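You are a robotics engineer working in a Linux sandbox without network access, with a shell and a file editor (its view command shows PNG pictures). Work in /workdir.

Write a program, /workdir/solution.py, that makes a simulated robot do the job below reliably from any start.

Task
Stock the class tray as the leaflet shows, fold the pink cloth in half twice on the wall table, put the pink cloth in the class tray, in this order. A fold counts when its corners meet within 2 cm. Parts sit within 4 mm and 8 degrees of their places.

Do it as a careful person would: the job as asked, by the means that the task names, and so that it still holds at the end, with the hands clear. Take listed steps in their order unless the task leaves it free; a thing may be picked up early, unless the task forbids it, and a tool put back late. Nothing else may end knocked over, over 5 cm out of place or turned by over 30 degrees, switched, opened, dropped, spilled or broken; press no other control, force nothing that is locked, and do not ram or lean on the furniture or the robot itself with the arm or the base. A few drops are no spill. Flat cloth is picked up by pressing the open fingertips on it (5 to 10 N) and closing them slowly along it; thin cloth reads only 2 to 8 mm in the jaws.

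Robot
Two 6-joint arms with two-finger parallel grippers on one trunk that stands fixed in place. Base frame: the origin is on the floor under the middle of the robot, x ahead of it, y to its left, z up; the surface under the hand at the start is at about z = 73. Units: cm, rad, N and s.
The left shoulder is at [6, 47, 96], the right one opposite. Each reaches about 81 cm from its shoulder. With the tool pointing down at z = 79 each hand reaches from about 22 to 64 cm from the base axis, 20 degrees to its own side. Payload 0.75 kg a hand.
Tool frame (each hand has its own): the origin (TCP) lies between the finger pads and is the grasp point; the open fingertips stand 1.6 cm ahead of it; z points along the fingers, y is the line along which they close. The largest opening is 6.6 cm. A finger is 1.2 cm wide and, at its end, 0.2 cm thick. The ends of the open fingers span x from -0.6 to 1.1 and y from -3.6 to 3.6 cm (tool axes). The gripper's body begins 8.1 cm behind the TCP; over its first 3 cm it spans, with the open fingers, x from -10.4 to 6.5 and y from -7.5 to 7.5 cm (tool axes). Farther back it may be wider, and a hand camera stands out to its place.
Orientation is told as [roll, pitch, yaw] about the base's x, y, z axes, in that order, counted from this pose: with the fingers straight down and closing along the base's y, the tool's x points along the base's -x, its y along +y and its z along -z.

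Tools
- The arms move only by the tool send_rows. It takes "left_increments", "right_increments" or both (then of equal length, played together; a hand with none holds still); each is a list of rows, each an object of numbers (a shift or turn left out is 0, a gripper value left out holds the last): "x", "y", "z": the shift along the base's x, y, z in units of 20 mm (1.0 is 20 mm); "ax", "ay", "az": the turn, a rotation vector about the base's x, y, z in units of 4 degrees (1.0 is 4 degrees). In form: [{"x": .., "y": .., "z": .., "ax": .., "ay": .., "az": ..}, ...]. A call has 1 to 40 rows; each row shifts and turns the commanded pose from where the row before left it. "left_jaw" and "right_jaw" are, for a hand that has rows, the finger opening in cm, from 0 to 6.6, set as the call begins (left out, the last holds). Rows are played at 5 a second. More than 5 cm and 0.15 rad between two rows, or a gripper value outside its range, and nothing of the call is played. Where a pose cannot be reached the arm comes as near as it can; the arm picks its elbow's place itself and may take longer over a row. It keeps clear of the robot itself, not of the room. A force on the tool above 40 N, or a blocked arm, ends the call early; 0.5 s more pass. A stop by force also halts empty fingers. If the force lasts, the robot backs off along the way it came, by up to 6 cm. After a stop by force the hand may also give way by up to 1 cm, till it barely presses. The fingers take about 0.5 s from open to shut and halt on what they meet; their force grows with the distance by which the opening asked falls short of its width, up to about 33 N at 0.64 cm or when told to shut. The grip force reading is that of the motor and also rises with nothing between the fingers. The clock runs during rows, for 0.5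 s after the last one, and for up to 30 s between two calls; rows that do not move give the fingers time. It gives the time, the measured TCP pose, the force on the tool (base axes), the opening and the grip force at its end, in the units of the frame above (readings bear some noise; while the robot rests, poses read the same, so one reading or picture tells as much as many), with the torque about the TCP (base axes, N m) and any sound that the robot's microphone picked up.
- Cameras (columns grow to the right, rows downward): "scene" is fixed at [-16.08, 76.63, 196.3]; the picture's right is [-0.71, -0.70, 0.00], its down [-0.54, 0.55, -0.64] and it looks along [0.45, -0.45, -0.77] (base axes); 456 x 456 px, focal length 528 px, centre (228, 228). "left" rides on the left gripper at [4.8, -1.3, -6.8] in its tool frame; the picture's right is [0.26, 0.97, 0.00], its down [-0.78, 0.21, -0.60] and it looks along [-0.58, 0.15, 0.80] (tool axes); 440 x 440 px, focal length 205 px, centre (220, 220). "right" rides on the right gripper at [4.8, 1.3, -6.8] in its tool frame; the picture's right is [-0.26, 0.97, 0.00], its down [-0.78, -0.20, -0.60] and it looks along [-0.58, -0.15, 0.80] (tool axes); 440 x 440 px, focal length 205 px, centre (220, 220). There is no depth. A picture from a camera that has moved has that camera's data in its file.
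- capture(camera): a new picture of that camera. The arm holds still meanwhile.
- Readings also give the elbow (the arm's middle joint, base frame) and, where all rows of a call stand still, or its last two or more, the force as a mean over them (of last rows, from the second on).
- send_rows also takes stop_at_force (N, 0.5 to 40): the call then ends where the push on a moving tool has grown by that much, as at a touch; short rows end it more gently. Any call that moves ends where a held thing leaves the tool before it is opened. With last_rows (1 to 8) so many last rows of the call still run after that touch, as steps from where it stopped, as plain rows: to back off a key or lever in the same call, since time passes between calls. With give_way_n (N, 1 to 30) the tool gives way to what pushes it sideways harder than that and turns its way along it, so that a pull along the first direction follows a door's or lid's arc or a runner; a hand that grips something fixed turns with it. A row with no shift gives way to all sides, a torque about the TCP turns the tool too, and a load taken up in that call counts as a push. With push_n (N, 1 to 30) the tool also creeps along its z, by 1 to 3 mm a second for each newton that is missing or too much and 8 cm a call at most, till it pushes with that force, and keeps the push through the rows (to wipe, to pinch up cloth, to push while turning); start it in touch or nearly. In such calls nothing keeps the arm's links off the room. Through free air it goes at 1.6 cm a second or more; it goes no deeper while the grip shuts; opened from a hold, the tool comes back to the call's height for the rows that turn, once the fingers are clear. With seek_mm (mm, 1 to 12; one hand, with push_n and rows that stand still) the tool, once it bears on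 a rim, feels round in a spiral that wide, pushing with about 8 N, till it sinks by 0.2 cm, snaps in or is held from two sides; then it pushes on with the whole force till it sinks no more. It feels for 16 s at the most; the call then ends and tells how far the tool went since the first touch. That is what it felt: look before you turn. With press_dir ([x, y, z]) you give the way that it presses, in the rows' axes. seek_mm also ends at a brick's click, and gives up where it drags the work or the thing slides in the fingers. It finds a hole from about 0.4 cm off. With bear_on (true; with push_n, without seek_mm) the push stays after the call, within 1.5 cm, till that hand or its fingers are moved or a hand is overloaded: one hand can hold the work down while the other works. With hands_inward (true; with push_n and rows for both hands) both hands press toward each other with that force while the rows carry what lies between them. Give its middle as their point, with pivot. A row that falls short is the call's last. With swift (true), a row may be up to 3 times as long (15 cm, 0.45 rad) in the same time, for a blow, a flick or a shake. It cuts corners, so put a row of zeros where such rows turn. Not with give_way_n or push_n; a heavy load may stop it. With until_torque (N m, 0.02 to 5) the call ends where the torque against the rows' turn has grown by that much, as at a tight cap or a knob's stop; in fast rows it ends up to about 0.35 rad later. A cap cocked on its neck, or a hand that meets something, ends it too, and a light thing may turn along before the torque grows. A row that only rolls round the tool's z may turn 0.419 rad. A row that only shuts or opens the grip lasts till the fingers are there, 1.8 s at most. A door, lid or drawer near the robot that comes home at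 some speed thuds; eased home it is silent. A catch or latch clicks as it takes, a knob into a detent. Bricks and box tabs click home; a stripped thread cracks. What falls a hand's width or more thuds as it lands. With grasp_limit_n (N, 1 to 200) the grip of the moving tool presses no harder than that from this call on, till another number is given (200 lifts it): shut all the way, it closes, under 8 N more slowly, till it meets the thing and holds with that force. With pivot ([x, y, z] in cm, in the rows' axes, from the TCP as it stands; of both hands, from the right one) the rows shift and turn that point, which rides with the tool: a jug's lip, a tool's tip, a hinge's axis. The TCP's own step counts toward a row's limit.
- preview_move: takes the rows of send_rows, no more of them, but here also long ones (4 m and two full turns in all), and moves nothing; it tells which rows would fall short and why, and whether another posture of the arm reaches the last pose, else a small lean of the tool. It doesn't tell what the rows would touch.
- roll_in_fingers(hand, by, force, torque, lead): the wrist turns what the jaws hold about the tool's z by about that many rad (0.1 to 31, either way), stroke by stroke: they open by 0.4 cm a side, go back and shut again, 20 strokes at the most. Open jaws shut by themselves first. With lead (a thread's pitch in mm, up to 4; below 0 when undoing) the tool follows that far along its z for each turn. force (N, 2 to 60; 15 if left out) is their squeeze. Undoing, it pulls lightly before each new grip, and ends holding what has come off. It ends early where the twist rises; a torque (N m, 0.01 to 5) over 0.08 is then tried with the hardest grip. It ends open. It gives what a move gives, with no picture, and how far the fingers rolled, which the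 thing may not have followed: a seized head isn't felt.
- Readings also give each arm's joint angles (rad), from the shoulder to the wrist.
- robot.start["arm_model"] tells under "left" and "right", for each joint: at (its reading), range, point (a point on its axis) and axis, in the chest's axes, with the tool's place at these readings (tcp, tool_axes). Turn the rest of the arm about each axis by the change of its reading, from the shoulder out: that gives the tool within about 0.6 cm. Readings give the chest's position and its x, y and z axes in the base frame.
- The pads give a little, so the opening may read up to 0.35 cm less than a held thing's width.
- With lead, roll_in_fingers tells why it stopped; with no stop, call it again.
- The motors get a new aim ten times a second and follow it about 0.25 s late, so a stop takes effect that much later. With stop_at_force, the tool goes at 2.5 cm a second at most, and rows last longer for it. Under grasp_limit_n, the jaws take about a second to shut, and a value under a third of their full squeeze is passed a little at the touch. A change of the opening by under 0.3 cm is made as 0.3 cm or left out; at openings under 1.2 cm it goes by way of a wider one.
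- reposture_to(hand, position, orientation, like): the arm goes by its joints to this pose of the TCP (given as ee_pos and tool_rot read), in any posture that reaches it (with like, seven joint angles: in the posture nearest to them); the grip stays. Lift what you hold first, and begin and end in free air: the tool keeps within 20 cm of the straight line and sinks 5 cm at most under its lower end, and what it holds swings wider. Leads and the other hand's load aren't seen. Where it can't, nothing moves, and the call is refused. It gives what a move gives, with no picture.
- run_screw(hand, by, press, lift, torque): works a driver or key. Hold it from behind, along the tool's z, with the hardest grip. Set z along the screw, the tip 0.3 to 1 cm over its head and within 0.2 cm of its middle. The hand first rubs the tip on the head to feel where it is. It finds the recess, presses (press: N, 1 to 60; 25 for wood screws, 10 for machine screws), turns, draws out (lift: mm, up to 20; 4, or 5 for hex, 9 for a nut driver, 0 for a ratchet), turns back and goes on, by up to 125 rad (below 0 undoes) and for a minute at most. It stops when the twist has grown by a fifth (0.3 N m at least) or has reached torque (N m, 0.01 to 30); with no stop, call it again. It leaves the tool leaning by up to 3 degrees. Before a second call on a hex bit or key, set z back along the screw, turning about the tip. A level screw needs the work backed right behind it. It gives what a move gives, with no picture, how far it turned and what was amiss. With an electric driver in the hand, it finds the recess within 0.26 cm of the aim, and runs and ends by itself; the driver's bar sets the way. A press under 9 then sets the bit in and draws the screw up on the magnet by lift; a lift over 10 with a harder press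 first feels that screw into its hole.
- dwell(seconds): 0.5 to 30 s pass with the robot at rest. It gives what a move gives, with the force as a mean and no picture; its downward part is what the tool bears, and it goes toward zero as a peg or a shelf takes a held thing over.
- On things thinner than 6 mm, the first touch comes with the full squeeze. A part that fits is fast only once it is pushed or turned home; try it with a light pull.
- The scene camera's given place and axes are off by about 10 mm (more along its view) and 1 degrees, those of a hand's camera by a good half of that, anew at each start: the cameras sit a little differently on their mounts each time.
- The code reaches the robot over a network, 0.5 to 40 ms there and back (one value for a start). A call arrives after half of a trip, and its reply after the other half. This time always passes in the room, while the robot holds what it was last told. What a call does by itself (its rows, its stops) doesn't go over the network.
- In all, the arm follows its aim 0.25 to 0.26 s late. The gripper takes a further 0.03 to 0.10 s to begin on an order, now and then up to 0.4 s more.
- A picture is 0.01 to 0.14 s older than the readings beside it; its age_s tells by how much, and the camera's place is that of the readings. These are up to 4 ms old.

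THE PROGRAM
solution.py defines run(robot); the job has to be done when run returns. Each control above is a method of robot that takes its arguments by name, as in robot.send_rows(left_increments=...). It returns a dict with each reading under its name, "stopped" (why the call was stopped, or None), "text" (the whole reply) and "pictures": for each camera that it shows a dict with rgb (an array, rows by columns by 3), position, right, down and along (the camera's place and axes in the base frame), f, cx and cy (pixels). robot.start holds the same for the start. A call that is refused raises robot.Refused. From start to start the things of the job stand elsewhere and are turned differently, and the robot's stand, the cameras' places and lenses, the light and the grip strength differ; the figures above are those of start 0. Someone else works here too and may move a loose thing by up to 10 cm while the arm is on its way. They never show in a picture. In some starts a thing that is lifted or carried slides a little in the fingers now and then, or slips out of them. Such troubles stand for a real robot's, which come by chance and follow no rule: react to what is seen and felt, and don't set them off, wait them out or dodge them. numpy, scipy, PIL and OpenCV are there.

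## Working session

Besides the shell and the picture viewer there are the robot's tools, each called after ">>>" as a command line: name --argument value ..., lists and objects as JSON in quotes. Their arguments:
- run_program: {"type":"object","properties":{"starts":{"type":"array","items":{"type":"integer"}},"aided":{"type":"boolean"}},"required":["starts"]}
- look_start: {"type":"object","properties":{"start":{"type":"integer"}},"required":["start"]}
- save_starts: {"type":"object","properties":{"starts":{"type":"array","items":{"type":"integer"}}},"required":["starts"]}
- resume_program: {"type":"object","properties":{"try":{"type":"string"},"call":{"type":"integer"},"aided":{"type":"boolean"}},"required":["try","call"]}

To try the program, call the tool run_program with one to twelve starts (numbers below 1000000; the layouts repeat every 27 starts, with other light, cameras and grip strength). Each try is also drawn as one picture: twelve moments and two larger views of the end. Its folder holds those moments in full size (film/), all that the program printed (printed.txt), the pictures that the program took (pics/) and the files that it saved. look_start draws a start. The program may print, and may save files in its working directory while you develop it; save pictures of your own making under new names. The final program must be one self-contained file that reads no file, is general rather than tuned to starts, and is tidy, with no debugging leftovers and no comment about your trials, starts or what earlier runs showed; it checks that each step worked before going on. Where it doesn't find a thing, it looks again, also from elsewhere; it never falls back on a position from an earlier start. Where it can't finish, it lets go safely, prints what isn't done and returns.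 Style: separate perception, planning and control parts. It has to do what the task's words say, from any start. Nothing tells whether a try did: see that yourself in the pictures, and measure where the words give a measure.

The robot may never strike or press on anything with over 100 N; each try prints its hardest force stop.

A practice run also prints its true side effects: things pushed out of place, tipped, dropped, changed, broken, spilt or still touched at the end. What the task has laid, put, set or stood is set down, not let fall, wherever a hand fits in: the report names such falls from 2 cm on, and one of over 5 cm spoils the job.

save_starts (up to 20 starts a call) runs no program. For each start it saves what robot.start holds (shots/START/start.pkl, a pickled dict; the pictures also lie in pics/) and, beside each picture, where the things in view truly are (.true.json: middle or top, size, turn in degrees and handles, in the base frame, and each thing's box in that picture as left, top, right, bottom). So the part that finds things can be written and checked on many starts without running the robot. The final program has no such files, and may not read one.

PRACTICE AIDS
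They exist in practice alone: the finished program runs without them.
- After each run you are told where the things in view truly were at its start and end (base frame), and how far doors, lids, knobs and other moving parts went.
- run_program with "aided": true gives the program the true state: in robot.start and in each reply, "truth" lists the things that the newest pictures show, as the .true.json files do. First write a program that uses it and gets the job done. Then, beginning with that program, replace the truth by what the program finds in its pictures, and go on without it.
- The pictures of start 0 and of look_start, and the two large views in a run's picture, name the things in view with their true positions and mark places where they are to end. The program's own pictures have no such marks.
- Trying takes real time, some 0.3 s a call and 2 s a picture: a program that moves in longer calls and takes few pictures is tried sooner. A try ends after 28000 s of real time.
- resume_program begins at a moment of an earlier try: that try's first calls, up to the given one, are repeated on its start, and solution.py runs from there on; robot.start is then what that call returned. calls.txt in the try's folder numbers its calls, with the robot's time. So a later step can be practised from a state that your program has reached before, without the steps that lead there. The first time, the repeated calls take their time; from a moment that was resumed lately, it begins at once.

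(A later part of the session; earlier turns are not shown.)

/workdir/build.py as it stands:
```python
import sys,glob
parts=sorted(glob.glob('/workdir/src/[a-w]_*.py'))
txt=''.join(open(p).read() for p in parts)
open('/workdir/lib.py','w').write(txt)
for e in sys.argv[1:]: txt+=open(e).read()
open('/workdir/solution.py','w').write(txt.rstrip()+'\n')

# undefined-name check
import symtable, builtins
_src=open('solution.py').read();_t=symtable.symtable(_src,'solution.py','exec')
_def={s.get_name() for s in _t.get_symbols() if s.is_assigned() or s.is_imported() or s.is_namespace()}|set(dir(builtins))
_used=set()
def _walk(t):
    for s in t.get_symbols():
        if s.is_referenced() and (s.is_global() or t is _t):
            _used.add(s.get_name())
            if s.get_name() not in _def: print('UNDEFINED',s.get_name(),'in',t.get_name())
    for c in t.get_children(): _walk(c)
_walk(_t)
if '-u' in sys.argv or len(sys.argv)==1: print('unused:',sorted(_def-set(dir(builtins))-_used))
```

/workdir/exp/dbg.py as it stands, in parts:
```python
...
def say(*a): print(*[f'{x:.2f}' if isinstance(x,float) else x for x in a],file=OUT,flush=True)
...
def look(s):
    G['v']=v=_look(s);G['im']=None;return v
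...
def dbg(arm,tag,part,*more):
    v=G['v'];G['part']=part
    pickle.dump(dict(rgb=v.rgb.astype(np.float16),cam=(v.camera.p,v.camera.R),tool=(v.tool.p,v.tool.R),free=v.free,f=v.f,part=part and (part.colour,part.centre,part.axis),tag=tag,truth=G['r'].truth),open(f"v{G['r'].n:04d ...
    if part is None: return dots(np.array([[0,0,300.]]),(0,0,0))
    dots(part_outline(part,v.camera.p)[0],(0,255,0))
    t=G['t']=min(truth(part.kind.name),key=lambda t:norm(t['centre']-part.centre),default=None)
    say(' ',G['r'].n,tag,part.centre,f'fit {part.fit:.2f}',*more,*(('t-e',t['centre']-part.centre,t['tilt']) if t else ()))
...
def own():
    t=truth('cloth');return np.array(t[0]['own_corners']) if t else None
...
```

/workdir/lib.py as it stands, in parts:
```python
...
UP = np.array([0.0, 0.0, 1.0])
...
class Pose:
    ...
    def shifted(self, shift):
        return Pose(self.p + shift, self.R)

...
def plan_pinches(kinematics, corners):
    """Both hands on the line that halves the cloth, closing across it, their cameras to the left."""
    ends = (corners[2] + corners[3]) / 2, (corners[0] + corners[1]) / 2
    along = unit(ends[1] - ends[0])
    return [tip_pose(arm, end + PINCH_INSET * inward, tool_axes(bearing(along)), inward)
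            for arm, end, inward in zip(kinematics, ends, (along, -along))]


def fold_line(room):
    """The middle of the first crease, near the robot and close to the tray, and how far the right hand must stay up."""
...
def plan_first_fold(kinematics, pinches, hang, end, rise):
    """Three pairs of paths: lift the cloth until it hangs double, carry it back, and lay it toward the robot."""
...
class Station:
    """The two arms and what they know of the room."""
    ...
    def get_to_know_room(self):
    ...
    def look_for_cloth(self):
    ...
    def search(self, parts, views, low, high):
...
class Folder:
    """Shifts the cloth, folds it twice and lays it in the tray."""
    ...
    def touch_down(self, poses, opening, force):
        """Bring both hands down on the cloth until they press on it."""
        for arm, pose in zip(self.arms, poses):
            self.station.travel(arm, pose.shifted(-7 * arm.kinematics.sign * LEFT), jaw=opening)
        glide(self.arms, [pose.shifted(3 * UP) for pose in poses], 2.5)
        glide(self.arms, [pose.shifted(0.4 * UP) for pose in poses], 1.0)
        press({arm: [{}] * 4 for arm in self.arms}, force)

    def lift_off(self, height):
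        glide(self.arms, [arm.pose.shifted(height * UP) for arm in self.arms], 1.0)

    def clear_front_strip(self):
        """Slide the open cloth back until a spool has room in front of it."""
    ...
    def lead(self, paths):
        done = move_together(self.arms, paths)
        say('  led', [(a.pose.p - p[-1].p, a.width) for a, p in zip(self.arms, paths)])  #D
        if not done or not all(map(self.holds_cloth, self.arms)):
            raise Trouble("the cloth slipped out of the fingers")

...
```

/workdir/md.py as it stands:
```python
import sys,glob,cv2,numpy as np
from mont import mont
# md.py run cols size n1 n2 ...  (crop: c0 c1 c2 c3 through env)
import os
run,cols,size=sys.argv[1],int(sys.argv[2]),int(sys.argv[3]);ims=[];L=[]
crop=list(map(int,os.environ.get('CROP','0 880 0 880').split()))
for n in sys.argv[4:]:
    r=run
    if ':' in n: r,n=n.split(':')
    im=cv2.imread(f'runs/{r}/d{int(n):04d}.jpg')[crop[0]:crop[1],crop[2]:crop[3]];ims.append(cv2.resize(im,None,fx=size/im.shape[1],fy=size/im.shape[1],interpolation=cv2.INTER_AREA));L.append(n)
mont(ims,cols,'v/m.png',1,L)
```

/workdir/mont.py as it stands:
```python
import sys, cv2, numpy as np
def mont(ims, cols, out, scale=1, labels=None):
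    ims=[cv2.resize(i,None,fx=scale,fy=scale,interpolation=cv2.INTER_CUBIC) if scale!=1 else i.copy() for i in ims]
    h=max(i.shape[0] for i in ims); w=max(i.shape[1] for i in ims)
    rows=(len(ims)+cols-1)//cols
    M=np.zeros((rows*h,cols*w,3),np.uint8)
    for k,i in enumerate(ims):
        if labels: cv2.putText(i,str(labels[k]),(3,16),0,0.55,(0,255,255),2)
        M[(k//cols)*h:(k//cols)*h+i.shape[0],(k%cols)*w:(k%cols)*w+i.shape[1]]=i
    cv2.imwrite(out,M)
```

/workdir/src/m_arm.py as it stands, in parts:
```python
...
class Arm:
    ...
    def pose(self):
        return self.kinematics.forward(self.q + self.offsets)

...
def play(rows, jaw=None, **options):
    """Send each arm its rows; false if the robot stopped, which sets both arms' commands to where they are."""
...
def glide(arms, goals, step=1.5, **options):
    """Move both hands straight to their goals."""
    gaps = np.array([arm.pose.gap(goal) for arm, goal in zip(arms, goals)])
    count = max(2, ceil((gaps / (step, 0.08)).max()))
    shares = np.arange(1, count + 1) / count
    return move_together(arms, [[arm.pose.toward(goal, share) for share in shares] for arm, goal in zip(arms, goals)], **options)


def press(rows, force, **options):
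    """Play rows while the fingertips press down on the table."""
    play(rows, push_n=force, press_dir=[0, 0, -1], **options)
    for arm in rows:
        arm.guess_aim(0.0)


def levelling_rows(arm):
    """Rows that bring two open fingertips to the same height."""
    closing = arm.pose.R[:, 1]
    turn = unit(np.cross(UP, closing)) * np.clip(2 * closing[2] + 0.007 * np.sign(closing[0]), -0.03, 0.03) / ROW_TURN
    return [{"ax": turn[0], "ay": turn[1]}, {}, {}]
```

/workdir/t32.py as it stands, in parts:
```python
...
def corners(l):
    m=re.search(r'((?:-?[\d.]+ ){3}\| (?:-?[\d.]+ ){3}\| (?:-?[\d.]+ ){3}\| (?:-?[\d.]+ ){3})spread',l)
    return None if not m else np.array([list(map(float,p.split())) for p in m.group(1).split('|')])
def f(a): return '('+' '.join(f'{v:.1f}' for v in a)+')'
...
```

View /workdir/v/m.png

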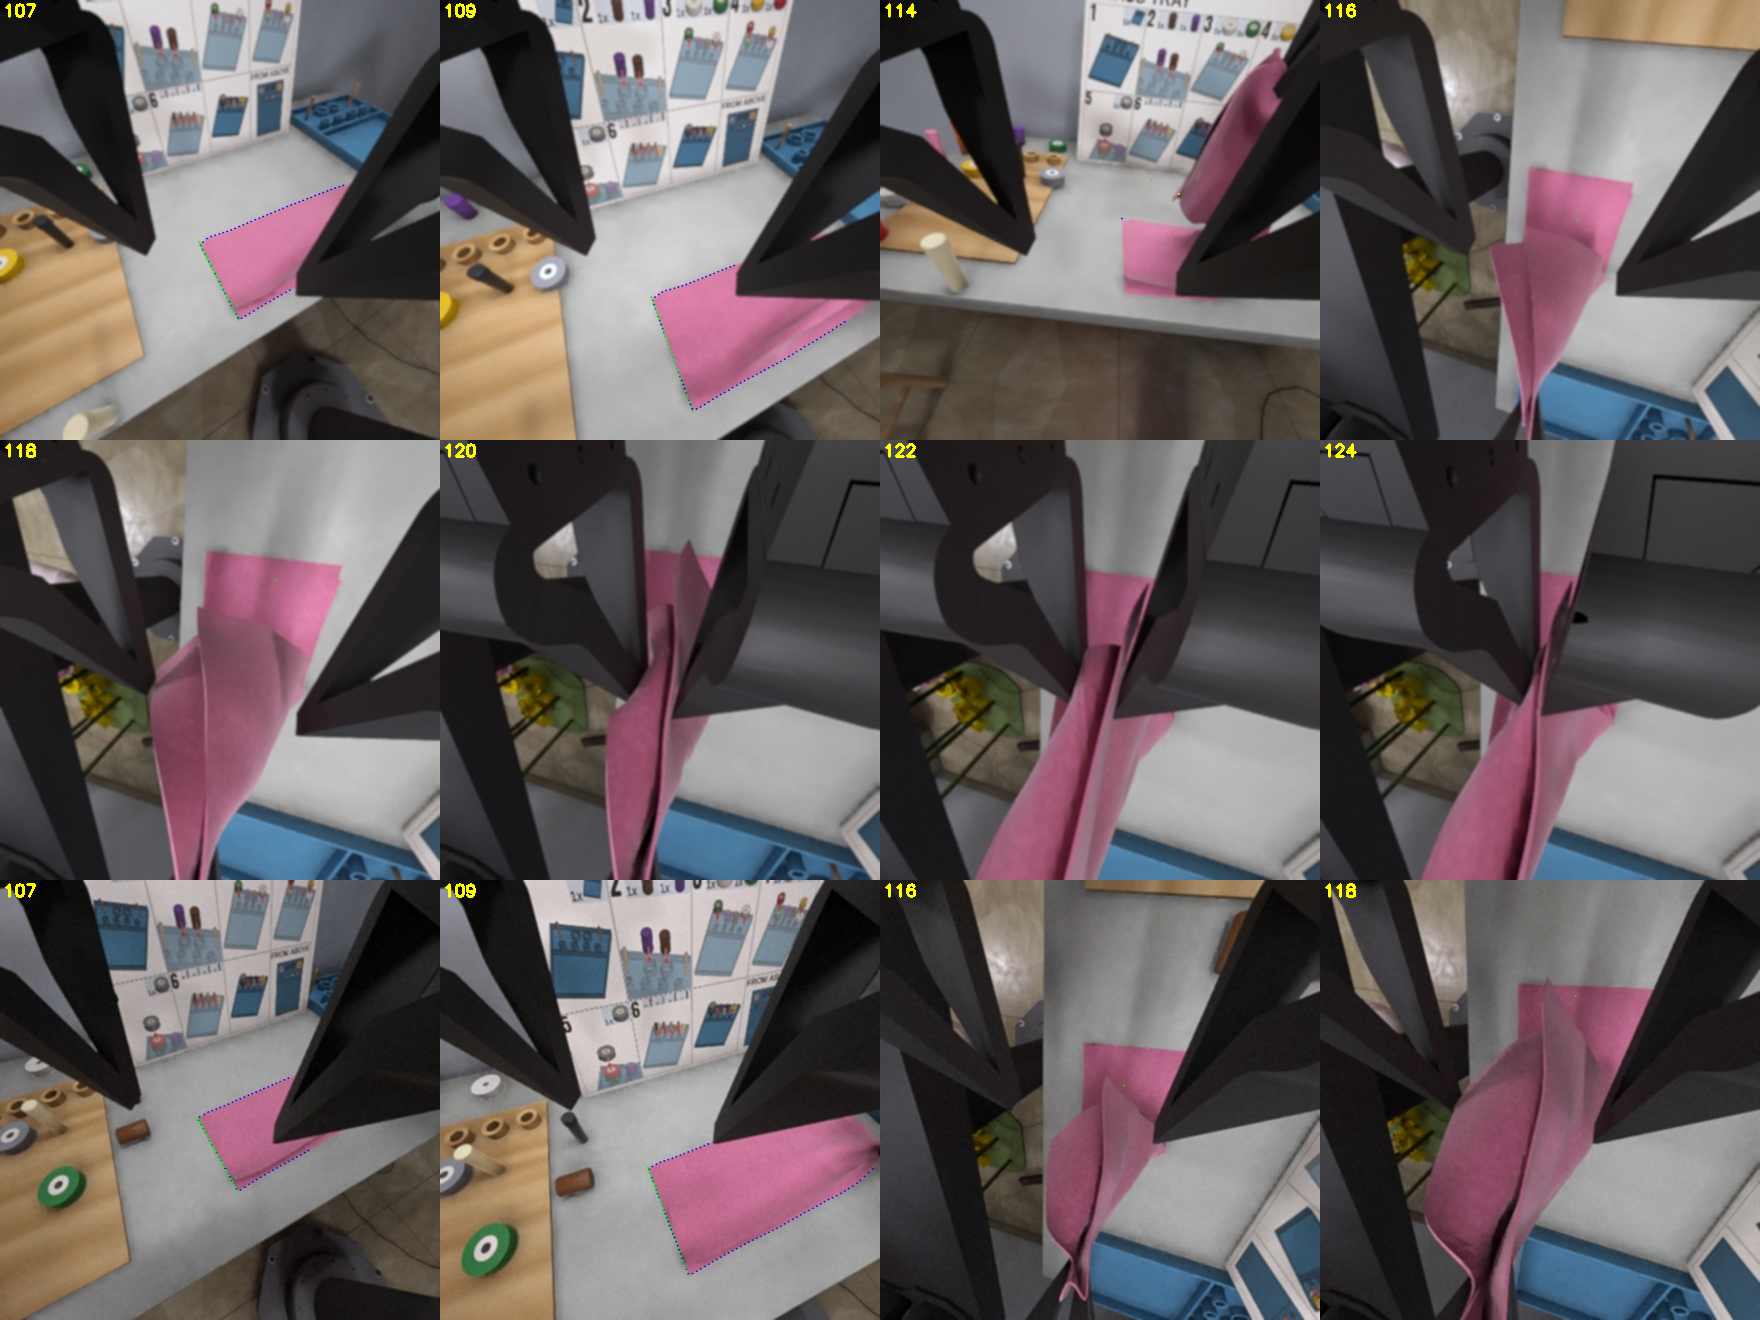

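```bash
cd /workdir && cat > exp/p2.py <<'EOF'
def rel(c0): 
    c=own();return ' '.join(f'{v:+.1f}' for v in (c-c0)[[0,3,1,2],0])
def go(robot):
    no=int(os.getcwd().split('start')[-1])
    st=Station(robot);st.get_to_know_room();G['room']=r=st.room
    F=Folder(st)
    if no%27!=5: F.clear_front_strip()
    st.look_for_cloth();A=F.arms;force=10
    poses=plan_pinches(F.kinematics,r.cloth);c0=own()
    F.touch_down(poses,6.6,force)
    for _ in range(2): press({a:levelling_rows(a) for a in A},force)
    A[1].look();dbg(None,'R',None);say('P',robot.n,rel(c0),[a.pose.p-p.p for a,p in zip(A,poses)]);c0=own()
    for k,w in enumerate((6.2,5.8,5.4,4.9,4.4,3.8,3.2,2.6,2.0,1.3,0.0)):
        press({a:[{}]*2 for a in A},force,jaw=w)
        if k in(1,3,5,7,9,10): A[1].look();dbg(None,'R',None);say('P',robot.n,w,rel(c0),A[0].width,A[1].width)
    play({a:[{}]*3 for a in A},0.0)
    F.lift_off(3);glide(A,[p.shifted(5*UP) for p in poses],1.0)
    end,rise=fold_line(r)
    for paths in plan_first_fold(F.kinematics,poses,F.hang,end,rise): F.lead(paths)
    A[1].look();c=own();say('P strip',(c[3]-c[0])[:2],(c[2]-c[1])[:2],A[0].width,A[1].width)
EOF
python build.py exp/dbg.py exp/p2.py
```

```text
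(no output)
```

>>> run_program --starts '[272,274,277,276,273,270]' --aided true

```text
start 272: the program ran to its end; ended at 157 s after 118 calls; force stops 0; side effects: class cloth is still touched; picture: runs/061_start272/film.png
truly, at the start (base frame, cm): class tray middle [57.0, -24.6, 76.4], turned -87.0 degrees; ribbon spool middle [52.1, 56.9, 73.9], turned 166.0 degrees; ribbon spool middle [74.0, 44.2, 73.9], turned -91.0 degrees; ribbon spool middle [38.1, 32.3, 73.9], turned -172.0 degrees; ribbon spool middle [50.8, 49.8, 74.5], turned 129.0 degrees; ribbon spool middle [72.7, 52.5, 73.9], turned -101.0 degrees; stamen tube middle [74.0, 36.9, 76.4], turned 88.0 degrees; stamen tube middle [34.1, 54.3, 76.4], turned -94.0 degrees; stamen tube middle [52.4, 30.9, 76.4], turned -92.0 degrees; stamen tube middle [66.8, 39.8, 77.0], turned 174.0 degrees; tint pot middle [63.2, 31.4, 75.1], turned 22.0 degrees; tint pot middle [40.2, 46.0, 75.7], turned -87.0 degrees; pink cloth middle [48.8, 8.4, 73.1], its own corners [[35.8, 25.7, 73.1], [33.9, -7.5, 73.1], [61.6, -8.4, 73.1], [63.6, 23.6, 73.1]], 100% lying open; wall table top [56.0, 10.0, 73.0], turned -90.0 degrees; class tray top [51.2, -24.9, 73.5], turned -87.0 degrees; parts board middle [52.2, 44.5, 74.1], turned -90.0 degrees
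truly, at the end (base frame, cm): class tray middle [57.0, -24.6, 76.4], turned -87.0 degrees; ribbon spool middle [52.1, 56.9, 73.9], turned 166.0 degrees; ribbon spool middle [74.0, 44.2, 73.9], turned -91.0 degrees; ribbon spool middle [38.1, 32.3, 73.9], turned -172.0 degrees; ribbon spool middle [50.8, 49.8, 74.5], turned 129.0 degrees; ribbon spool middle [72.7, 52.5, 73.9], turned -101.0 degrees; stamen tube middle [74.0, 36.9, 76.4], turned 88.0 degrees; stamen tube middle [34.1, 54.3, 76.4], turned -94.0 degrees; stamen tube middle [52.4, 30.9, 76.4], turned -92.0 degrees; stamen tube middle [66.8, 39.8, 77.0], turned 174.0 degrees; tint pot middle [63.2, 31.4, 75.1], turned 22.0 degrees; tint pot middle [40.2, 46.0, 75.7], turned -87.0 degrees; pink cloth middle [40.4, 3.7, 73.6], its own corners [[47.6, 20.6, 73.1], [45.5, -13.4, 73.1], [43.8, -13.5, 73.2], [47.6, 19.1, 73.2]], 42% lying open; wall table top [56.0, 10.0, 73.0], turned -90.0 degrees; class tray top [51.2, -24.9, 73.5], turned -87.0 degrees; parts board middle [52.2, 44.5, 74.1], turned -90.0 degrees

start 274: the program ran to its end; ended at 158 s after 118 calls; force stops 0; side effects: class cloth is still touched; picture: runs/061_start274/film.png
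truly, at the start (base frame, cm): class tray middle [55.1, -29.8, 76.4], turned -89.0 degrees; ribbon spool middle [72.6, 33.5, 73.9], turned -86.0 degrees; ribbon spool middle [46.5, 51.0, 74.2], turned -174.0 degrees; ribbon spool middle [37.5, 48.3, 74.5], turned 25.0 degrees; ribbon spool middle [55.9, 44.5, 74.5], turned 56.0 degrees; ribbon spool middle [55.8, 30.5, 74.5], turned 139.0 degrees; stamen tube middle [56.1, 36.4, 77.0], turned -92.0 degrees; stamen tube middle [64.4, 52.1, 76.4], turned 81.0 degrees; stamen tube middle [33.4, 34.4, 76.4], turned 56.0 degrees; stamen tube middle [57.8, 52.2, 76.4], turned 152.0 degrees; tint pot middle [73.7, 43.4, 75.1], turned -152.0 degrees; tint pot middle [72.5, 52.7, 75.1], turned -40.0 degrees; pink cloth middle [48.2, 8.0, 73.1], its own corners [[34.5, 24.7, 73.1], [34.0, -8.5, 73.1], [61.7, -8.3, 73.1], [62.3, 23.8, 73.1]], 98% lying open; class tray top [49.3, -29.9, 73.5], turned -89.0 degrees; parts board middle [52.2, 39.5, 74.1], turned -90.0 degrees; leaflet middle [72.5, 6.7, 87.7], turned -91.0 degrees
truly, at the end (base frame, cm): class tray middle [55.1, -29.8, 76.4], turned -89.0 degrees; ribbon spool middle [72.6, 33.5, 73.9], turned -86.0 degrees; ribbon spool middle [46.5, 51.0, 74.2], turned -174.0 degrees; ribbon spool middle [37.5, 48.3, 74.5], turned 25.0 degrees; ribbon spool middle [55.9, 44.5, 74.5], turned 56.0 degrees; ribbon spool middle [55.8, 30.5, 74.5], turned 139.0 degrees; stamen tube middle [56.1, 36.4, 77.0], turned -92.0 degrees; stamen tube middle [64.4, 52.1, 76.4], turned 81.0 degrees; stamen tube middle [33.4, 34.4, 76.4], turned 56.0 degrees; stamen tube middle [57.8, 52.2, 76.4], turned 152.0 degrees; tint pot middle [73.7, 43.4, 75.1], turned -152.0 degrees; tint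 pot middle [72.5, 52.7, 75.1], turned -40.0 degrees; pink cloth middle [41.5, 1.7, 73.6], its own corners [[47.7, 18.6, 73.1], [46.7, -15.3, 73.1], [46.7, -15.2, 73.2], [47.9, 18.0, 73.1]], 44% lying open; wall table top [56.1, 5.0, 73.0], turned -90.0 degrees; class tray top [49.3, -29.9, 73.5], turned -89.0 degrees; parts board middle [52.2, 39.5, 74.1], turned -90.0 degrees

start 277: the program ran to its end; ended at 149 s after 115 calls; force stops 0; side effects: class cloth is still touched; picture: runs/061_start277/film.png
truly, at the start (base frame, cm): class tray middle [54.5, -26.6, 76.4], turned -91.0 degrees; ribbon spool middle [42.5, 40.8, 74.5], turned -165.0 degrees; ribbon spool middle [68.8, 44.6, 73.9], turned -164.0 degrees; ribbon spool middle [32.8, 49.5, 74.5], turned 48.0 degrees; ribbon spool middle [31.1, 57.0, 73.9], turned -33.0 degrees; ribbon spool middle [52.8, 47.0, 74.5], turned -5.0 degrees; stamen tube middle [53.0, 30.0, 76.4], turned -48.0 degrees; stamen tube middle [38.2, 56.5, 76.4], turned -63.0 degrees; stamen tube middle [51.9, 41.3, 77.0], turned -133.0 degrees; stamen tube middle [69.1, 54.2, 76.4], turned -60.0 degrees; tint pot middle [43.8, 56.1, 75.1], turned -10.0 degrees; tint pot middle [46.5, 31.4, 74.3], turned 5.0 degrees; pink cloth middle [42.4, 10.4, 73.1], its own corners [[28.1, 26.6, 73.1], [28.8, -6.6, 73.1], [56.5, -5.4, 73.1], [56.0, 26.7, 73.1]], 98% lying open; wall table top [51.0, 10.0, 73.0], turned -90.0 degrees; class tray top [48.8, -26.5, 73.5], turned -91.0 degrees; parts board middle [47.2, 44.5, 74.1], turned -90.0 degrees
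truly, at the end (base frame, cm): class tray middle [54.5, -26.6, 76.4], turned -91.0 degrees; ribbon spool middle [42.5, 40.8, 74.5], turned -165.0 degrees; ribbon spool middle [68.8, 44.6, 73.9], turned -164.0 degrees; ribbon spool middle [32.8, 49.5, 74.5], turned 48.0 degrees; ribbon spool middle [31.1, 57.0, 73.9], turned -33.0 degrees; ribbon spool middle [52.8, 47.0, 74.5], turned -5.0 degrees; stamen tube middle [53.0, 30.0, 76.4], turned -48.0 degrees; stamen tube middle [38.2, 56.5, 76.4], turned -63.0 degrees; stamen tube middle [51.9, 41.3, 77.0], turned -133.0 degrees; stamen tube middle [69.1, 54.2, 76.4], turned -60.0 degrees; tint pot middle [43.8, 56.1, 75.1], turned -10.0 degrees; tint pot middle [46.5, 31.4, 74.3], turned 5.0 degrees; pink cloth middle [47.9, 10.7, 81.4], its own corners [[47.8, 28.5, 76.0], [47.4, -5.2, 73.3], [50.1, -6.4, 77.6], [48.2, 26.5, 75.7]], 12% lying open; wall table top [51.0, 10.0, 73.0], turned -90.0 degrees; class tray top [48.8, -26.5, 73.5], turned -91.0 degrees; leaflet middle [67.4, 8.0, 87.7], turned -88.0 degrees

start 276: the program ran to its end; ended at 149 s after 118 calls; force stops 0; side effects: class cloth is still touched; picture: runs/061_start276/film.png
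truly, at the start (base frame, cm): class tray middle [54.1, -35.1, 76.4], turned 96.0 degrees; ribbon spool middle [31.1, 22.8, 74.2], turned 25.0 degrees; ribbon spool middle [40.9, 46.0, 74.2], turned -35.0 degrees; ribbon spool middle [30.4, 37.5, 74.3], turned -5.0 degrees; ribbon spool middle [69.5, 35.1, 73.9], turned -56.0 degrees; ribbon spool middle [54.4, 47.5, 73.9], turned -151.0 degrees; stamen tube middle [44.8, 29.5, 77.0], turned 24.0 degrees; stamen tube middle [66.1, 31.8, 73.8], turned 87.0 degrees; stamen tube middle [53.5, 26.3, 77.0], turned -6.0 degrees; stamen tube middle [44.4, 35.8, 77.0], turned -97.0 degrees; tint pot middle [32.3, 30.1, 75.7], turned -103.0 degrees; tint pot middle [68.1, 42.4, 75.1], turned -100.0 degrees; pink cloth middle [45.7, 1.5, 73.1], its own corners [[31.8, 18.0, 73.1], [31.7, -15.2, 73.1], [59.4, -14.6, 73.1], [59.6, 17.5, 73.1]], 98% lying open; wall table top [51.0, 0.0, 73.0], turned -90.0 degrees; class tray top [59.8, -34.5, 73.5], turned 96.0 degrees; parts board middle [47.2, 34.5, 74.1], turned -90.0 degrees
truly, at the end (base frame, cm): class tray middle [54.1, -35.1, 76.4], turned 96.0 degrees; ribbon spool middle [31.1, 22.8, 74.2], turned 25.0 degrees; ribbon spool middle [40.9, 46.0, 74.2], turned -35.0 degrees; ribbon spool middle [30.4, 37.5, 74.3], turned -5.0 degrees; ribbon spool middle [69.5, 35.1, 73.9], turned -56.0 degrees; ribbon spool middle [54.4, 47.5, 73.9], turned -151.0 degrees; stamen tube middle [44.8, 29.5, 77.0], turned 24.0 degrees; stamen tube middle [66.1, 31.8, 73.8], turned 87.0 degrees; stamen tube middle [53.5, 26.3, 77.0], turned -6.0 degrees; stamen tube middle [44.4, 35.8, 77.0], turned -97.0 degrees; tint pot middle [32.3, 30.1, 75.7], turned -103.0 degrees; tint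 pot middle [68.1, 42.4, 75.1], turned -100.0 degrees; pink cloth middle [40.3, -4.5, 73.5], its own corners [[46.9, 12.2, 73.1], [45.1, -21.7, 73.1], [46.1, -21.2, 73.2], [47.0, 11.9, 73.1]], 45% lying open; wall table top [51.0, 0.0, 73.0], turned -90.0 degrees; class tray top [59.8, -34.5, 73.5], turned 96.0 degrees; parts board middle [47.2, 34.5, 74.1], turned -90.0 degrees

start 273: the program ran to its end; ended at 157 s after 118 calls; force stops 0; side effects: class cloth is still touched; picture: runs/061_start273/film.png
truly, at the start (base frame, cm): class tray middle [51.9, -31.5, 76.4], turned -90.0 degrees; ribbon spool middle [51.1, 30.3, 74.5], turned -39.0 degrees; ribbon spool middle [44.3, 42.1, 74.5], turned 59.0 degrees; ribbon spool middle [42.8, 28.4, 74.3], turned -56.0 degrees; ribbon spool middle [66.1, 29.9, 73.9], turned 19.0 degrees; ribbon spool middle [69.2, 39.4, 73.9], turned 43.0 degrees; stamen tube middle [31.8, 31.0, 77.0], turned -46.0 degrees; stamen tube middle [36.4, 29.8, 77.0], turned 139.0 degrees; stamen tube middle [48.8, 51.8, 76.4], turned -14.0 degrees; stamen tube middle [69.7, 50.5, 76.4], turned -81.0 degrees; tint pot middle [33.9, 52.8, 75.1], turned 10.0 degrees; tint pot middle [42.2, 52.1, 75.1], turned -87.0 degrees; pink cloth middle [45.5, 3.9, 73.1], its own corners [[30.0, 19.0, 73.1], [33.2, -14.0, 73.1], [60.7, -10.8, 73.1], [57.8, 21.2, 73.1]], 99% lying open; wall table top [51.0, 5.0, 73.0], turned -90.0 degrees; class tray top [46.1, -31.5, 73.5], turned -90.0 degrees; parts board middle [46.7, 38.9, 74.1], turned -90.0 degrees
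truly, at the end (base frame, cm): class tray middle [51.9, -31.5, 76.4], turned -90.0 degrees; ribbon spool middle [51.1, 30.3, 74.5], turned -39.0 degrees; ribbon spool middle [44.3, 42.1, 74.5], turned 59.0 degrees; ribbon spool middle [42.8, 28.4, 74.3], turned -56.0 degrees; ribbon spool middle [66.1, 29.9, 73.9], turned 19.0 degrees; ribbon spool middle [69.2, 39.4, 73.9], turned 43.0 degrees; stamen tube middle [31.8, 31.0, 77.0], turned -46.0 degrees; stamen tube middle [36.4, 29.8, 77.0], turned 139.0 degrees; stamen tube middle [48.8, 51.8, 76.4], turned -14.0 degrees; stamen tube middle [69.7, 50.5, 76.4], turned -81.0 degrees; tint pot middle [33.9, 52.8, 75.1], turned 10.0 degrees; tint pot middle [42.2, 52.1, 75.1], turned -87.0 degrees; pink cloth middle [39.8, 0.9, 73.6], its own corners [[43.9, 18.3, 73.1], [46.2, -15.5, 73.1], [46.3, -15.6, 73.2], [46.1, 17.5, 73.1]], 45% lying open; wall table top [51.0, 5.0, 73.0], turned -90.0 degrees; class tray top [46.1, -31.5, 73.5], turned -90.0 degrees; parts board middle [46.7, 38.9, 74.1], turned -90.0 degrees

start 270: the program ran to its end; ended at 152 s after 118 calls; force stops 0; side effects: class cloth is still touched; picture: runs/061_start270/film.png
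truly, at the start (base frame, cm): class tray middle [53.4, -29.7, 76.4], turned -93.0 degrees; ribbon spool middle [43.7, 37.9, 74.5], turned 152.0 degrees; ribbon spool middle [48.1, 51.0, 74.2], turned -62.0 degrees; ribbon spool middle [45.3, 25.8, 73.9], turned 90.0 degrees; ribbon spool middle [36.4, 48.5, 74.4], turned -161.0 degrees; ribbon spool middle [73.2, 49.2, 73.9], turned -35.0 degrees; stamen tube middle [35.3, 34.2, 76.4], turned -33.0 degrees; stamen tube middle [38.0, 26.5, 73.9], turned 175.0 degrees; stamen tube middle [51.9, 33.8, 77.0], turned -110.0 degrees; stamen tube middle [72.5, 34.0, 76.4], turned -66.0 degrees; tint pot middle [57.7, 36.3, 75.7], turned -70.0 degrees; tint pot middle [59.5, 43.9, 75.7], turned 123.0 degrees; pink cloth middle [49.1, 2.8, 73.1], its own corners [[35.4, 19.5, 73.1], [34.9, -13.7, 73.1], [62.6, -13.5, 73.1], [63.2, 18.6, 73.1]], 98% lying open; wall table top [56.1, 5.0, 73.0], turned -90.0 degrees; class tray top [47.6, -29.5, 73.5], turned -93.0 degrees; parts board middle [52.2, 39.5, 74.1], turned -90.0 degrees
truly, at the end (base frame, cm): class tray middle [53.4, -29.7, 76.4], turned -93.0 degrees; ribbon spool middle [43.7, 37.9, 74.5], turned 152.0 degrees; ribbon spool middle [48.1, 51.0, 74.2], turned -62.0 degrees; ribbon spool middle [45.3, 25.8, 73.9], turned 90.0 degrees; ribbon spool middle [36.4, 48.5, 74.4], turned -161.0 degrees; ribbon spool middle [73.2, 49.2, 73.9], turned -35.0 degrees; stamen tube middle [35.3, 34.2, 76.4], turned -33.0 degrees; stamen tube middle [38.0, 26.5, 73.9], turned 175.0 degrees; stamen tube middle [51.9, 33.8, 77.0], turned -110.0 degrees; stamen tube middle [72.5, 34.0, 76.4], turned -66.0 degrees; tint pot middle [57.7, 36.3, 75.7], turned -70.0 degrees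; tint pot middle [59.5, 43.9, 75.7], turned 123.0 degrees; pink cloth middle [41.9, 2.8, 73.5], its own corners [[47.3, 20.4, 73.1], [49.2, -13.6, 73.1], [46.7, -14.3, 73.1], [47.7, 19.0, 73.2]], 46% lying open; wall table top [56.1, 5.0, 73.0], turned -90.0 degrees; class tray top [47.6, -29.5, 73.5], turned -93.0 degrees; parts board middle [52.2, 39.5, 74.1], turned -90.0 degrees
```

```bash
cd /workdir && for d in runs/061_*; do echo $d; grep -E "^P|Trouble|Error" $d/out.txt | sed 's/array//g'; done
```

```text
runs/061_start270
P 94 +0.4 +0.0 +0.3 +0.1 [([ 0.57, -0.61, -0.08]), ([0.33, 0.31, 0.38])]
P 97 5.80 +0.7 -0.1 +0.0 +0.0 5.81 5.56
P 100 4.90 +1.2 -0.6 +0.4 -0.4 4.90 4.90
P 103 3.80 +1.8 -1.0 +0.4 -1.1 3.81 3.81
P 106 2.60 +2.5 -1.6 +0.8 -1.7 2.55 2.59
P 109 1.30 +3.2 -2.4 +0.6 -2.5 1.29 1.33
P 111 0.00 +3.6 -2.4 +0.2 -3.0 0.38 0.38
P strip [ 0.4 -1.4] [-2.5 -0.7] 0.28 0.17
runs/061_start272
P 94 +0.1 +0.0 +0.5 -0.1 [([ 0.37, -0.28,  0.28]), ([0.64, 0.51, 0.1 ])]
P 97 5.80 +0.6 -0.4 +0.6 -0.5 5.67 5.56
P 100 4.90 +1.1 -0.9 +1.0 -1.0 4.89 4.72
P 103 3.80 +1.7 -1.4 +1.6 -1.4 3.70 3.78
P 106 2.60 +2.3 -2.0 +2.2 -2.0 2.52 2.62
P 109 1.30 +3.0 -2.6 +2.9 -2.9 1.30 1.26
P 111 0.00 +3.3 -2.8 +3.4 -4.1 0.44 0.53
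P strip [ 0.  -1.5] [-1.7 -0.1] 0.23 0.25
runs/061_start273
P 94 +0.5 +0.0 +0.3 +0.0 [([ 0.42, -0.56, -0.09]), ([0.23, 0.18, 0.26])]
P 97 5.80 +0.6 +0.0 +0.2 +0.0 5.81 5.74
P 100 4.90 +1.2 +0.0 +0.6 -0.2 4.86 4.86
P 103 3.80 +1.8 -0.4 +1.2 -0.6 3.80 3.76
P 106 2.60 +2.5 -1.1 +1.8 -1.3 2.55 2.55
P 109 1.30 +3.4 -1.8 +2.5 -2.0 1.25 1.29
P 111 0.00 +4.2 -2.1 +2.9 -2.6 0.46 0.42
P strip [ 2.2 -0.8] [ 0.1 -0.1] 0.23 0.23
runs/061_start274
P 94 +0.3 +0.0 +0.5 +0.0 [([ 0.14, -0.14, -0.22]), ([0.51, 0.68, 0.08])]
P 97 5.80 +0.7 -0.2 +0.5 -0.4 5.78 5.65
P 100 4.90 +1.3 -0.6 +0.9 -0.8 4.92 4.94
P 103 3.80 +1.7 -1.1 +1.5 -1.5 3.81 3.76
P 106 2.60 +2.5 -1.7 +2.1 -2.1 2.56 2.53
P 109 1.30 +3.1 -2.3 +2.8 -2.7 1.29 1.35
P 111 0.00 +3.3 -2.8 +3.1 -2.7 0.53 0.32
P strip [ 0.2 -0.6] [0.  0.1] 0.21 0.26
runs/061_start276
P 94 +0.6 +0.0 +0.6 +0.0 [([ 0.58, -0.63,  0.33]), ([0.56, 0.56, 0.06])]
P 97 5.80 +0.6 -0.4 +0.5 -0.3 5.62 5.81
P 100 4.90 +1.0 -0.8 +0.9 -0.8 4.88 4.88
P 103 3.80 +1.6 -1.4 +1.5 -1.4 3.74 3.81
P 106 2.60 +2.2 -1.9 +2.3 -2.0 2.55 2.41
P 109 1.30 +3.1 -2.6 +2.9 -2.5 1.18 1.26
P 111 0.00 +3.2 -2.5 +3.1 -2.6 0.22 0.22
P strip [ 0.1 -0.3] [1.  0.5] 0.22 0.18
runs/061_start277
P 94 +0.2 +0.0 +0.0 +0.0 [([ 0.15, -0.2 ,  0.08]), ([0.42, 0.74, 0.21])]
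P 97 5.80 +0.6 +0.0 -0.3 -0.3 5.77 5.89
P 100 4.90 +1.3 +0.0 -0.4 -0.8 4.84 4.95
P 103 3.80 +1.9 -0.5 +0.1 -1.5 3.74 3.78
P 106 2.60 +2.5 -1.0 +0.7 -2.1 2.57 2.50
P 109 1.30 +3.1 -1.7 +1.3 -3.5 1.21 1.21
P 111 0.00 +3.1 -2.1 +1.3 -3.5 0.43 0.97
    raise Trouble("the cloth slipped out of the fingers")
<run_path>.Trouble: the cloth slipped out of the fingers
```

```bash
cd /workdir && CROP="200 880 100 780" python md.py 061_start270 6 320 94 97 100 103 109 111 $(for k in 277 272; do for n in 94 97 100 103 109 111; do echo -n "061_start$k:$n "; done; done)
```

```text
(no output)
```

View /workdir/v/m.png

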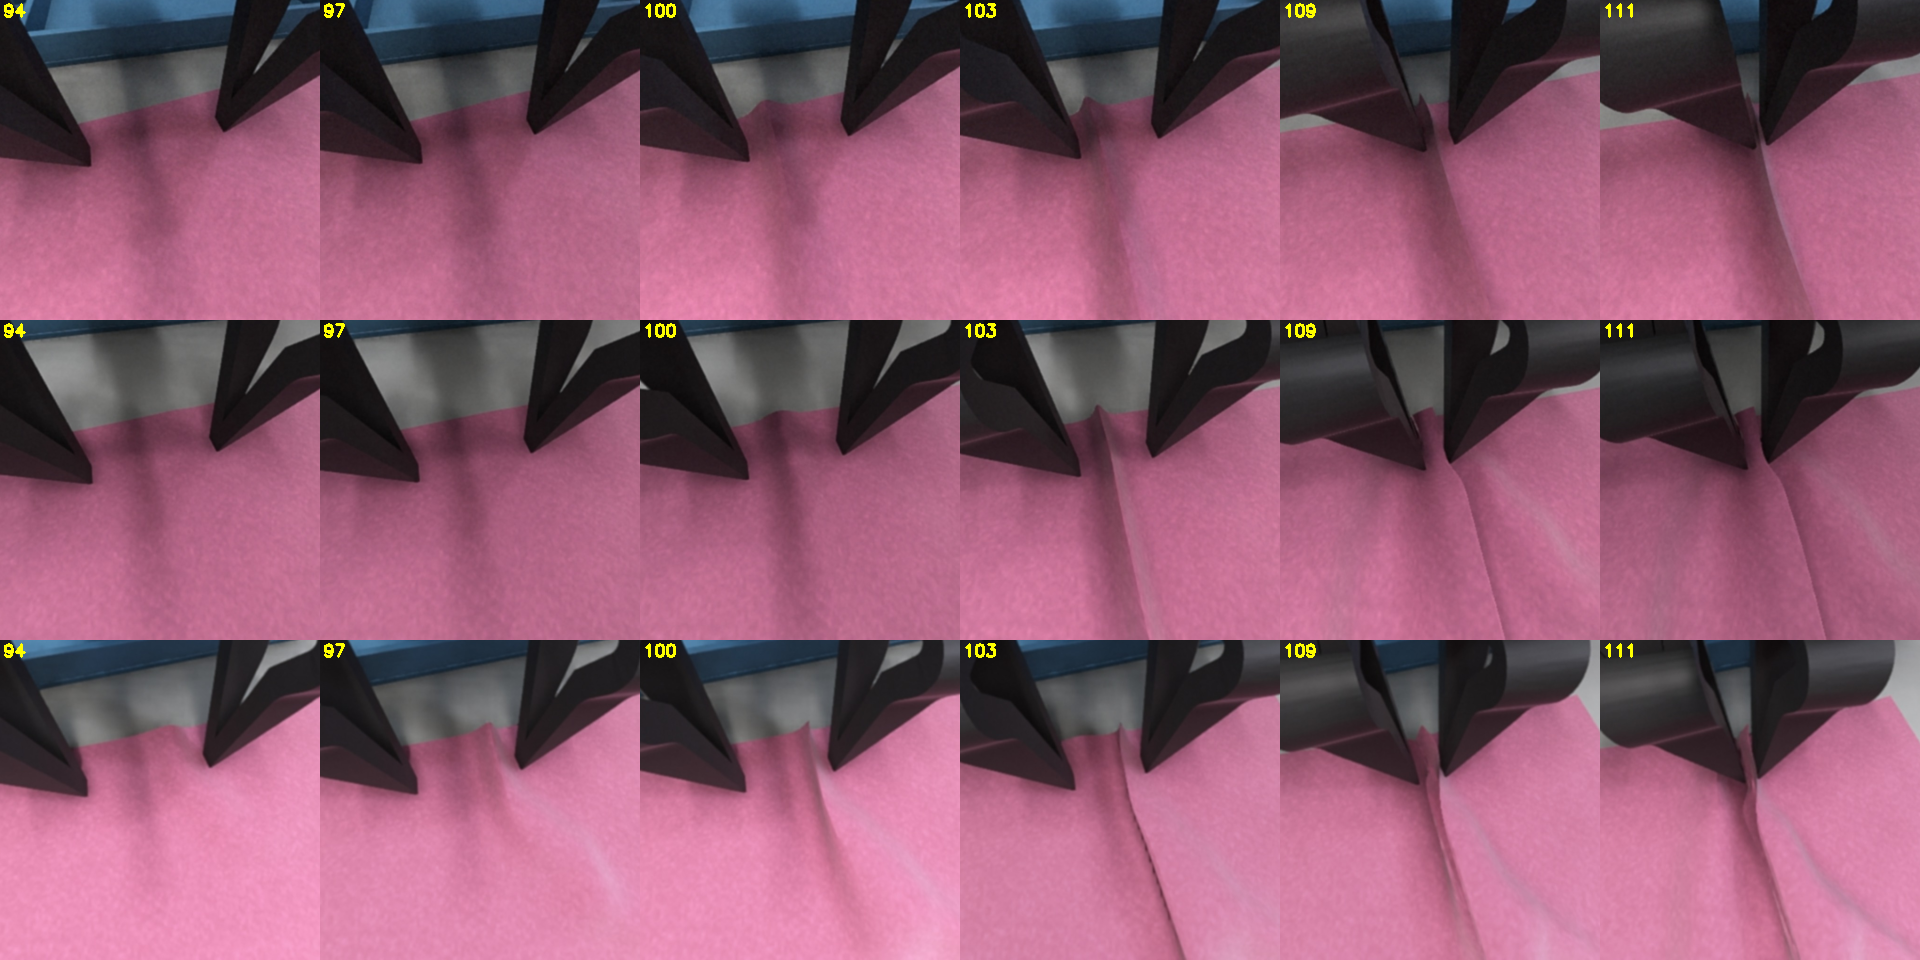

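```bash
cd /workdir && cat > t33.py <<'EOF'
import sys,glob,re,numpy as np
from t32 import corners,f
for run in sys.argv[1:]:
  for d in sorted(glob.glob(f'runs/{run}_start*')):
    last=None;m=None;g=None
    for l in open(d+'/out.txt'):
        w=l.split()
        if w and w[0]=='cloth':
            v=np.array(list(map(float,re.search(r'\[([^\]]*)\]',l).group(1).split()))).reshape(4,2);c=corners(l);last=(v-c[[1,2,3,0],:2]),c
        if w and w[0]=='grab': g=[np.array(list(map(float,x.split()))) for x in re.findall(r'\[([^\]]*)\]',l.replace(',',' ').replace('[(array',''))]
        if w[:2]==['P','strip']: m=l[8:40].strip()
        if len(w)>1 and w[1]=='strip' and m is None and corners(l) is not None: c=corners(l);m=f((c[3]-c[0])[:2])+f((c[2]-c[1])[:2])
    e,c=last
    print(d[5:],'ex nr,fr,fl,nl',f(e[:,0]),'ey',f(e[:,1]),'mid',f(((c[1]+c[2])/2)[:2]),'len',f(np.linalg.norm(c[[3,2]]-c[[0,1]],axis=1)),'grab',g and f([g[0][0],g[1][0]]),m)
EOF
python t33.py 058 060 061
```

```text
058_start270 ex nr,fr,fl,nl (-0.4 -0.2 -0.3 -0.5) ey (-0.1 -0.2 0.2 -0.1) mid (52.8 -13.7) len (27.4 27.6) grab (0.5 0.4) (0.0 -0.6)(0.0 0.3)
058_start271 ex nr,fr,fl,nl (-0.0 -0.3 -0.3 -0.2) ey (0.1 -0.0 0.3 0.1) mid (52.4 -12.8) len (27.9 27.9) grab (-0.1 0.6) (0.3 -0.9)(-0.6 -0.4)
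058_start272 ex nr,fr,fl,nl (0.2 0.3 -0.3 -0.4) ey (0.6 0.8 1.3 0.8) mid (52.8 -8.7) len (27.8 27.6) grab (0.2 0.3) (0.0 -1.2)(-1.5 -0.1)
058_start273 ex nr,fr,fl,nl (-0.5 -0.5 -0.5 -0.4) ey (-0.0 -0.6 0.8 0.2) mid (47.4 -11.3) len (27.1 27.4) grab (0.4 0.1) (2.1 -1.2)(0.1 -0.4)
058_start274 ex nr,fr,fl,nl (-0.4 -0.5 -0.6 -0.5) ey (-0.0 -0.2 0.2 0.1) mid (52.8 -8.4) len (27.7 27.6) grab (0.6 0.6) (0.2 -0.6)(-0.2 0.0)
058_start275 ex nr,fr,fl,nl (0.1 0.1 0.5 0.0) ey (0.1 -0.1 0.3 0.1) mid (46.6 -5.0) len (27.8 27.6) grab (0.7 0.3) (0.4 -0.4)(0.3 0.3)
058_start276 ex nr,fr,fl,nl (-0.6 -0.7 -0.5 -0.7) ey (0.1 -0.2 0.3 0.3) mid (47.9 -14.9) len (27.6 27.7) grab (0.5 0.6) (-0.1 0.4)(3.3 1.4)
058_start277 ex nr,fr,fl,nl (0.1 0.2 0.6 0.5) ey (-0.3 -1.1 0.1 -0.1) mid (48.2 -5.8) len (26.6 27.6) grab (0.5 0.3) (0.3 -0.8)(-1.3 0.0)
058_start278 ex nr,fr,fl,nl (0.0 -0.1 0.2 0.2) ey (0.1 -0.6 0.4 0.1) mid (47.4 -18.6) len (27.4 27.2) grab (0.2 0.5) (0.4 -0.7)(-0.1 0.2)
058_start279 ex nr,fr,fl,nl (-0.5 -0.6 -0.2 -0.2) ey (-0.5 -1.0 -0.4 -0.4) mid (53.5 -15.6) len (27.8 27.6) grab (0.5 0.4) (0.1 0.7)(4.3 1.8)
058_start280 ex nr,fr,fl,nl (0.2 0.1 -0.1 -0.1) ey (0.1 -0.2 0.5 0.1) mid (53.0 -23.2) len (27.8 27.7) grab (0.6 0.4) (0.4 -0.5)(0.2 0.3)
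058_start281 ex nr,fr,fl,nl (-0.3 -0.2 -0.4 -0.7) ey (0.2 0.2 0.5 0.2) mid (47.0 -6.7) len (27.6 27.7) grab (0.5 0.6) (0.1 -0.8)(-0.9 0.2)
060_start271 ex nr,fr,fl,nl (-0.1 -0.3 -0.3 -0.2) ey (0.1 -0.0 0.3 0.2) mid (52.4 -12.8) len (27.9 27.9) grab (0.6 0.7) (0.3 -0.8)(-0.4 -0.2)
060_start272 ex nr,fr,fl,nl (0.2 0.2 -0.2 -0.2) ey (0.5 0.6 1.2 0.7) mid (52.9 -8.6) len (27.8 27.6) grab (0.5 0.6) (0.0 -1.2)(-1.4 -0.1)
060_start274 ex nr,fr,fl,nl (-0.4 -0.4 -0.4 -0.5) ey (-0.0 -0.2 0.2 -0.1) mid (52.8 -8.3) len (27.7 27.7) grab (0.7 0.7) (0.3 -1.2)(-1.6 -0.3)
060_start277 ex nr,fr,fl,nl (-0.0 0.1 0.6 0.5) ey (-0.2 -0.9 0.1 -0.1) mid (48.0 -5.9) len (26.8 27.7) grab (0.8 0.7) (0.2 -1.3)(-1.6 -0.2)
060_start279 ex nr,fr,fl,nl (-0.6 -0.8 -0.5 -0.4) ey (-0.4 -0.9 -0.4 -0.4) mid (53.3 -15.5) len (27.9 27.6) grab (0.8 0.9) (0.2 -0.4)(0.1 0.3)
060_start281 ex nr,fr,fl,nl (-0.3 -0.2 -0.4 -0.6) ey (0.2 0.2 0.6 0.3) mid (47.0 -6.6) len (27.6 27.7) grab (0.8 0.5) (0.0 -0.4)(0.2 0.3)
061_start270 ex nr,fr,fl,nl (-0.4 -0.2 -0.2 -0.5) ey (0.1 0.0 0.5 0.2) mid (53.0 -13.7) len (27.4 27.6) grab None [ 0.4 -1.4] [-2.5 -0.7] 0.28 0.1
061_start272 ex nr,fr,fl,nl (0.1 0.1 -0.2 -0.4) ey (0.4 0.5 1.0 0.6) mid (52.8 -8.6) len (27.8 27.7) grab None [ 0.  -1.5] [-1.7 -0.1] 0.23 0.2
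061_start273 ex nr,fr,fl,nl (-0.4 -0.5 -0.5 -0.3) ey (0.0 -0.8 0.7 0.2) mid (47.5 -11.5) len (27.0 27.3) grab None [ 2.2 -0.8] [ 0.1 -0.1] 0.23 0.2
061_start274 ex nr,fr,fl,nl (-0.5 -0.6 -0.7 -0.5) ey (-0.1 -0.4 -0.1 -0.1) mid (52.8 -8.6) len (27.8 27.5) grab None [ 0.2 -0.6] [0.  0.1] 0.21 0.26
061_start276 ex nr,fr,fl,nl (-0.7 -0.6 -0.5 -0.8) ey (0.2 -0.0 0.3 0.3) mid (47.8 -14.9) len (27.5 27.5) grab None [ 0.1 -0.3] [1.  0.5] 0.22 0.18
061_start277 ex nr,fr,fl,nl (-0.0 0.2 0.6 0.5) ey (-0.3 -1.2 0.1 -0.2) mid (48.3 -5.8) len (26.8 27.4) grab None None
```

```bash
cd /workdir && ls -ltr exp/*.py | awk '{print $5,$8,$9}' | tr '\n' ';'; echo; ls *.md *.txt 2>/dev/null; ls -d runs/* | sed 's/_start.*//;s/runs.//' | uniq -c | awk '{printf "%s:%s ",$2,$1}'; echo; ls runs/030_*/ | grep -v -E "^(d|v)[0-9]" | head -20
```

```text
1852 10:14 exp/collect.py;3421 10:29 exp/fold1.py;5336 10:38 exp/fold2.py;3547 10:38 exp/common.py;3597 10:51 exp/fold3.py;2320 11:04 exp/cl.py;1308 11:04 exp/p3.py;1146 11:19 exp/fold4.py;3198 11:37 exp/p4.py;3633 11:47 exp/fold5.py;3357 12:00 exp/fold6.py;2022 12:14 exp/p5.py;1526 12:24 exp/p6.py;3673 12:32 exp/fold7.py;2736 12:42 exp/p7.py;1148 13:25 exp/p9.py;2301 13:33 exp/p10.py;1051 13:41 exp/p11.py;3513 13:44 exp/p12.py;1886 13:52 exp/f1.py;2117 13:52 exp/p13.py;1378 13:57 exp/p8.py;2107 13:57 exp/p14.py;802 14:26 exp/p16.py;2483 14:43 exp/p15.py;575 14:51 exp/p17.py;2934 15:11 exp/p18.py;2410 15:11 exp/cl2.py;2972 15:28 exp/p19.py;3405 15:46 exp/h.py;3122 15:46 exp/p20.py;3122 15:54 exp/p20_good.py;989 15:56 exp/collect2.py;748 16:41 exp/j1.py;491 16:50 exp/j2.py;505 17:40 exp/x1.py;397 17:48 exp/s1.py;3962 19:23 exp/dbg.py;1766 19:38 exp/p1.py;574 19:49 exp/s2.py;1105 20:00 exp/p2.py;
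003:1 004:4 005:2 006:4 007:4 008:4 009:4 010:1 011:1 012:6 013:1 014:3 015:1 016:1 017:6 018:3 019:1 020:1 021:3 022:4 023:1 024:1 025:1 026:1 027:1 028:1 029:4 030:1 031:4 032:4 033:1 034:1 035:1 036:4 037:1 038:1 039:4 040:1 041:4 042:4 043:3 044:3 045:12 046:12 047:4 048:1 049:1 050:1 051:1 052:6 053:1 054:1 055:4 056:4 057:4 058:12 059:6 060:6 061:6 
calls.txt
film
film.png
out.txt
pics
printed.txt
solution.py
```

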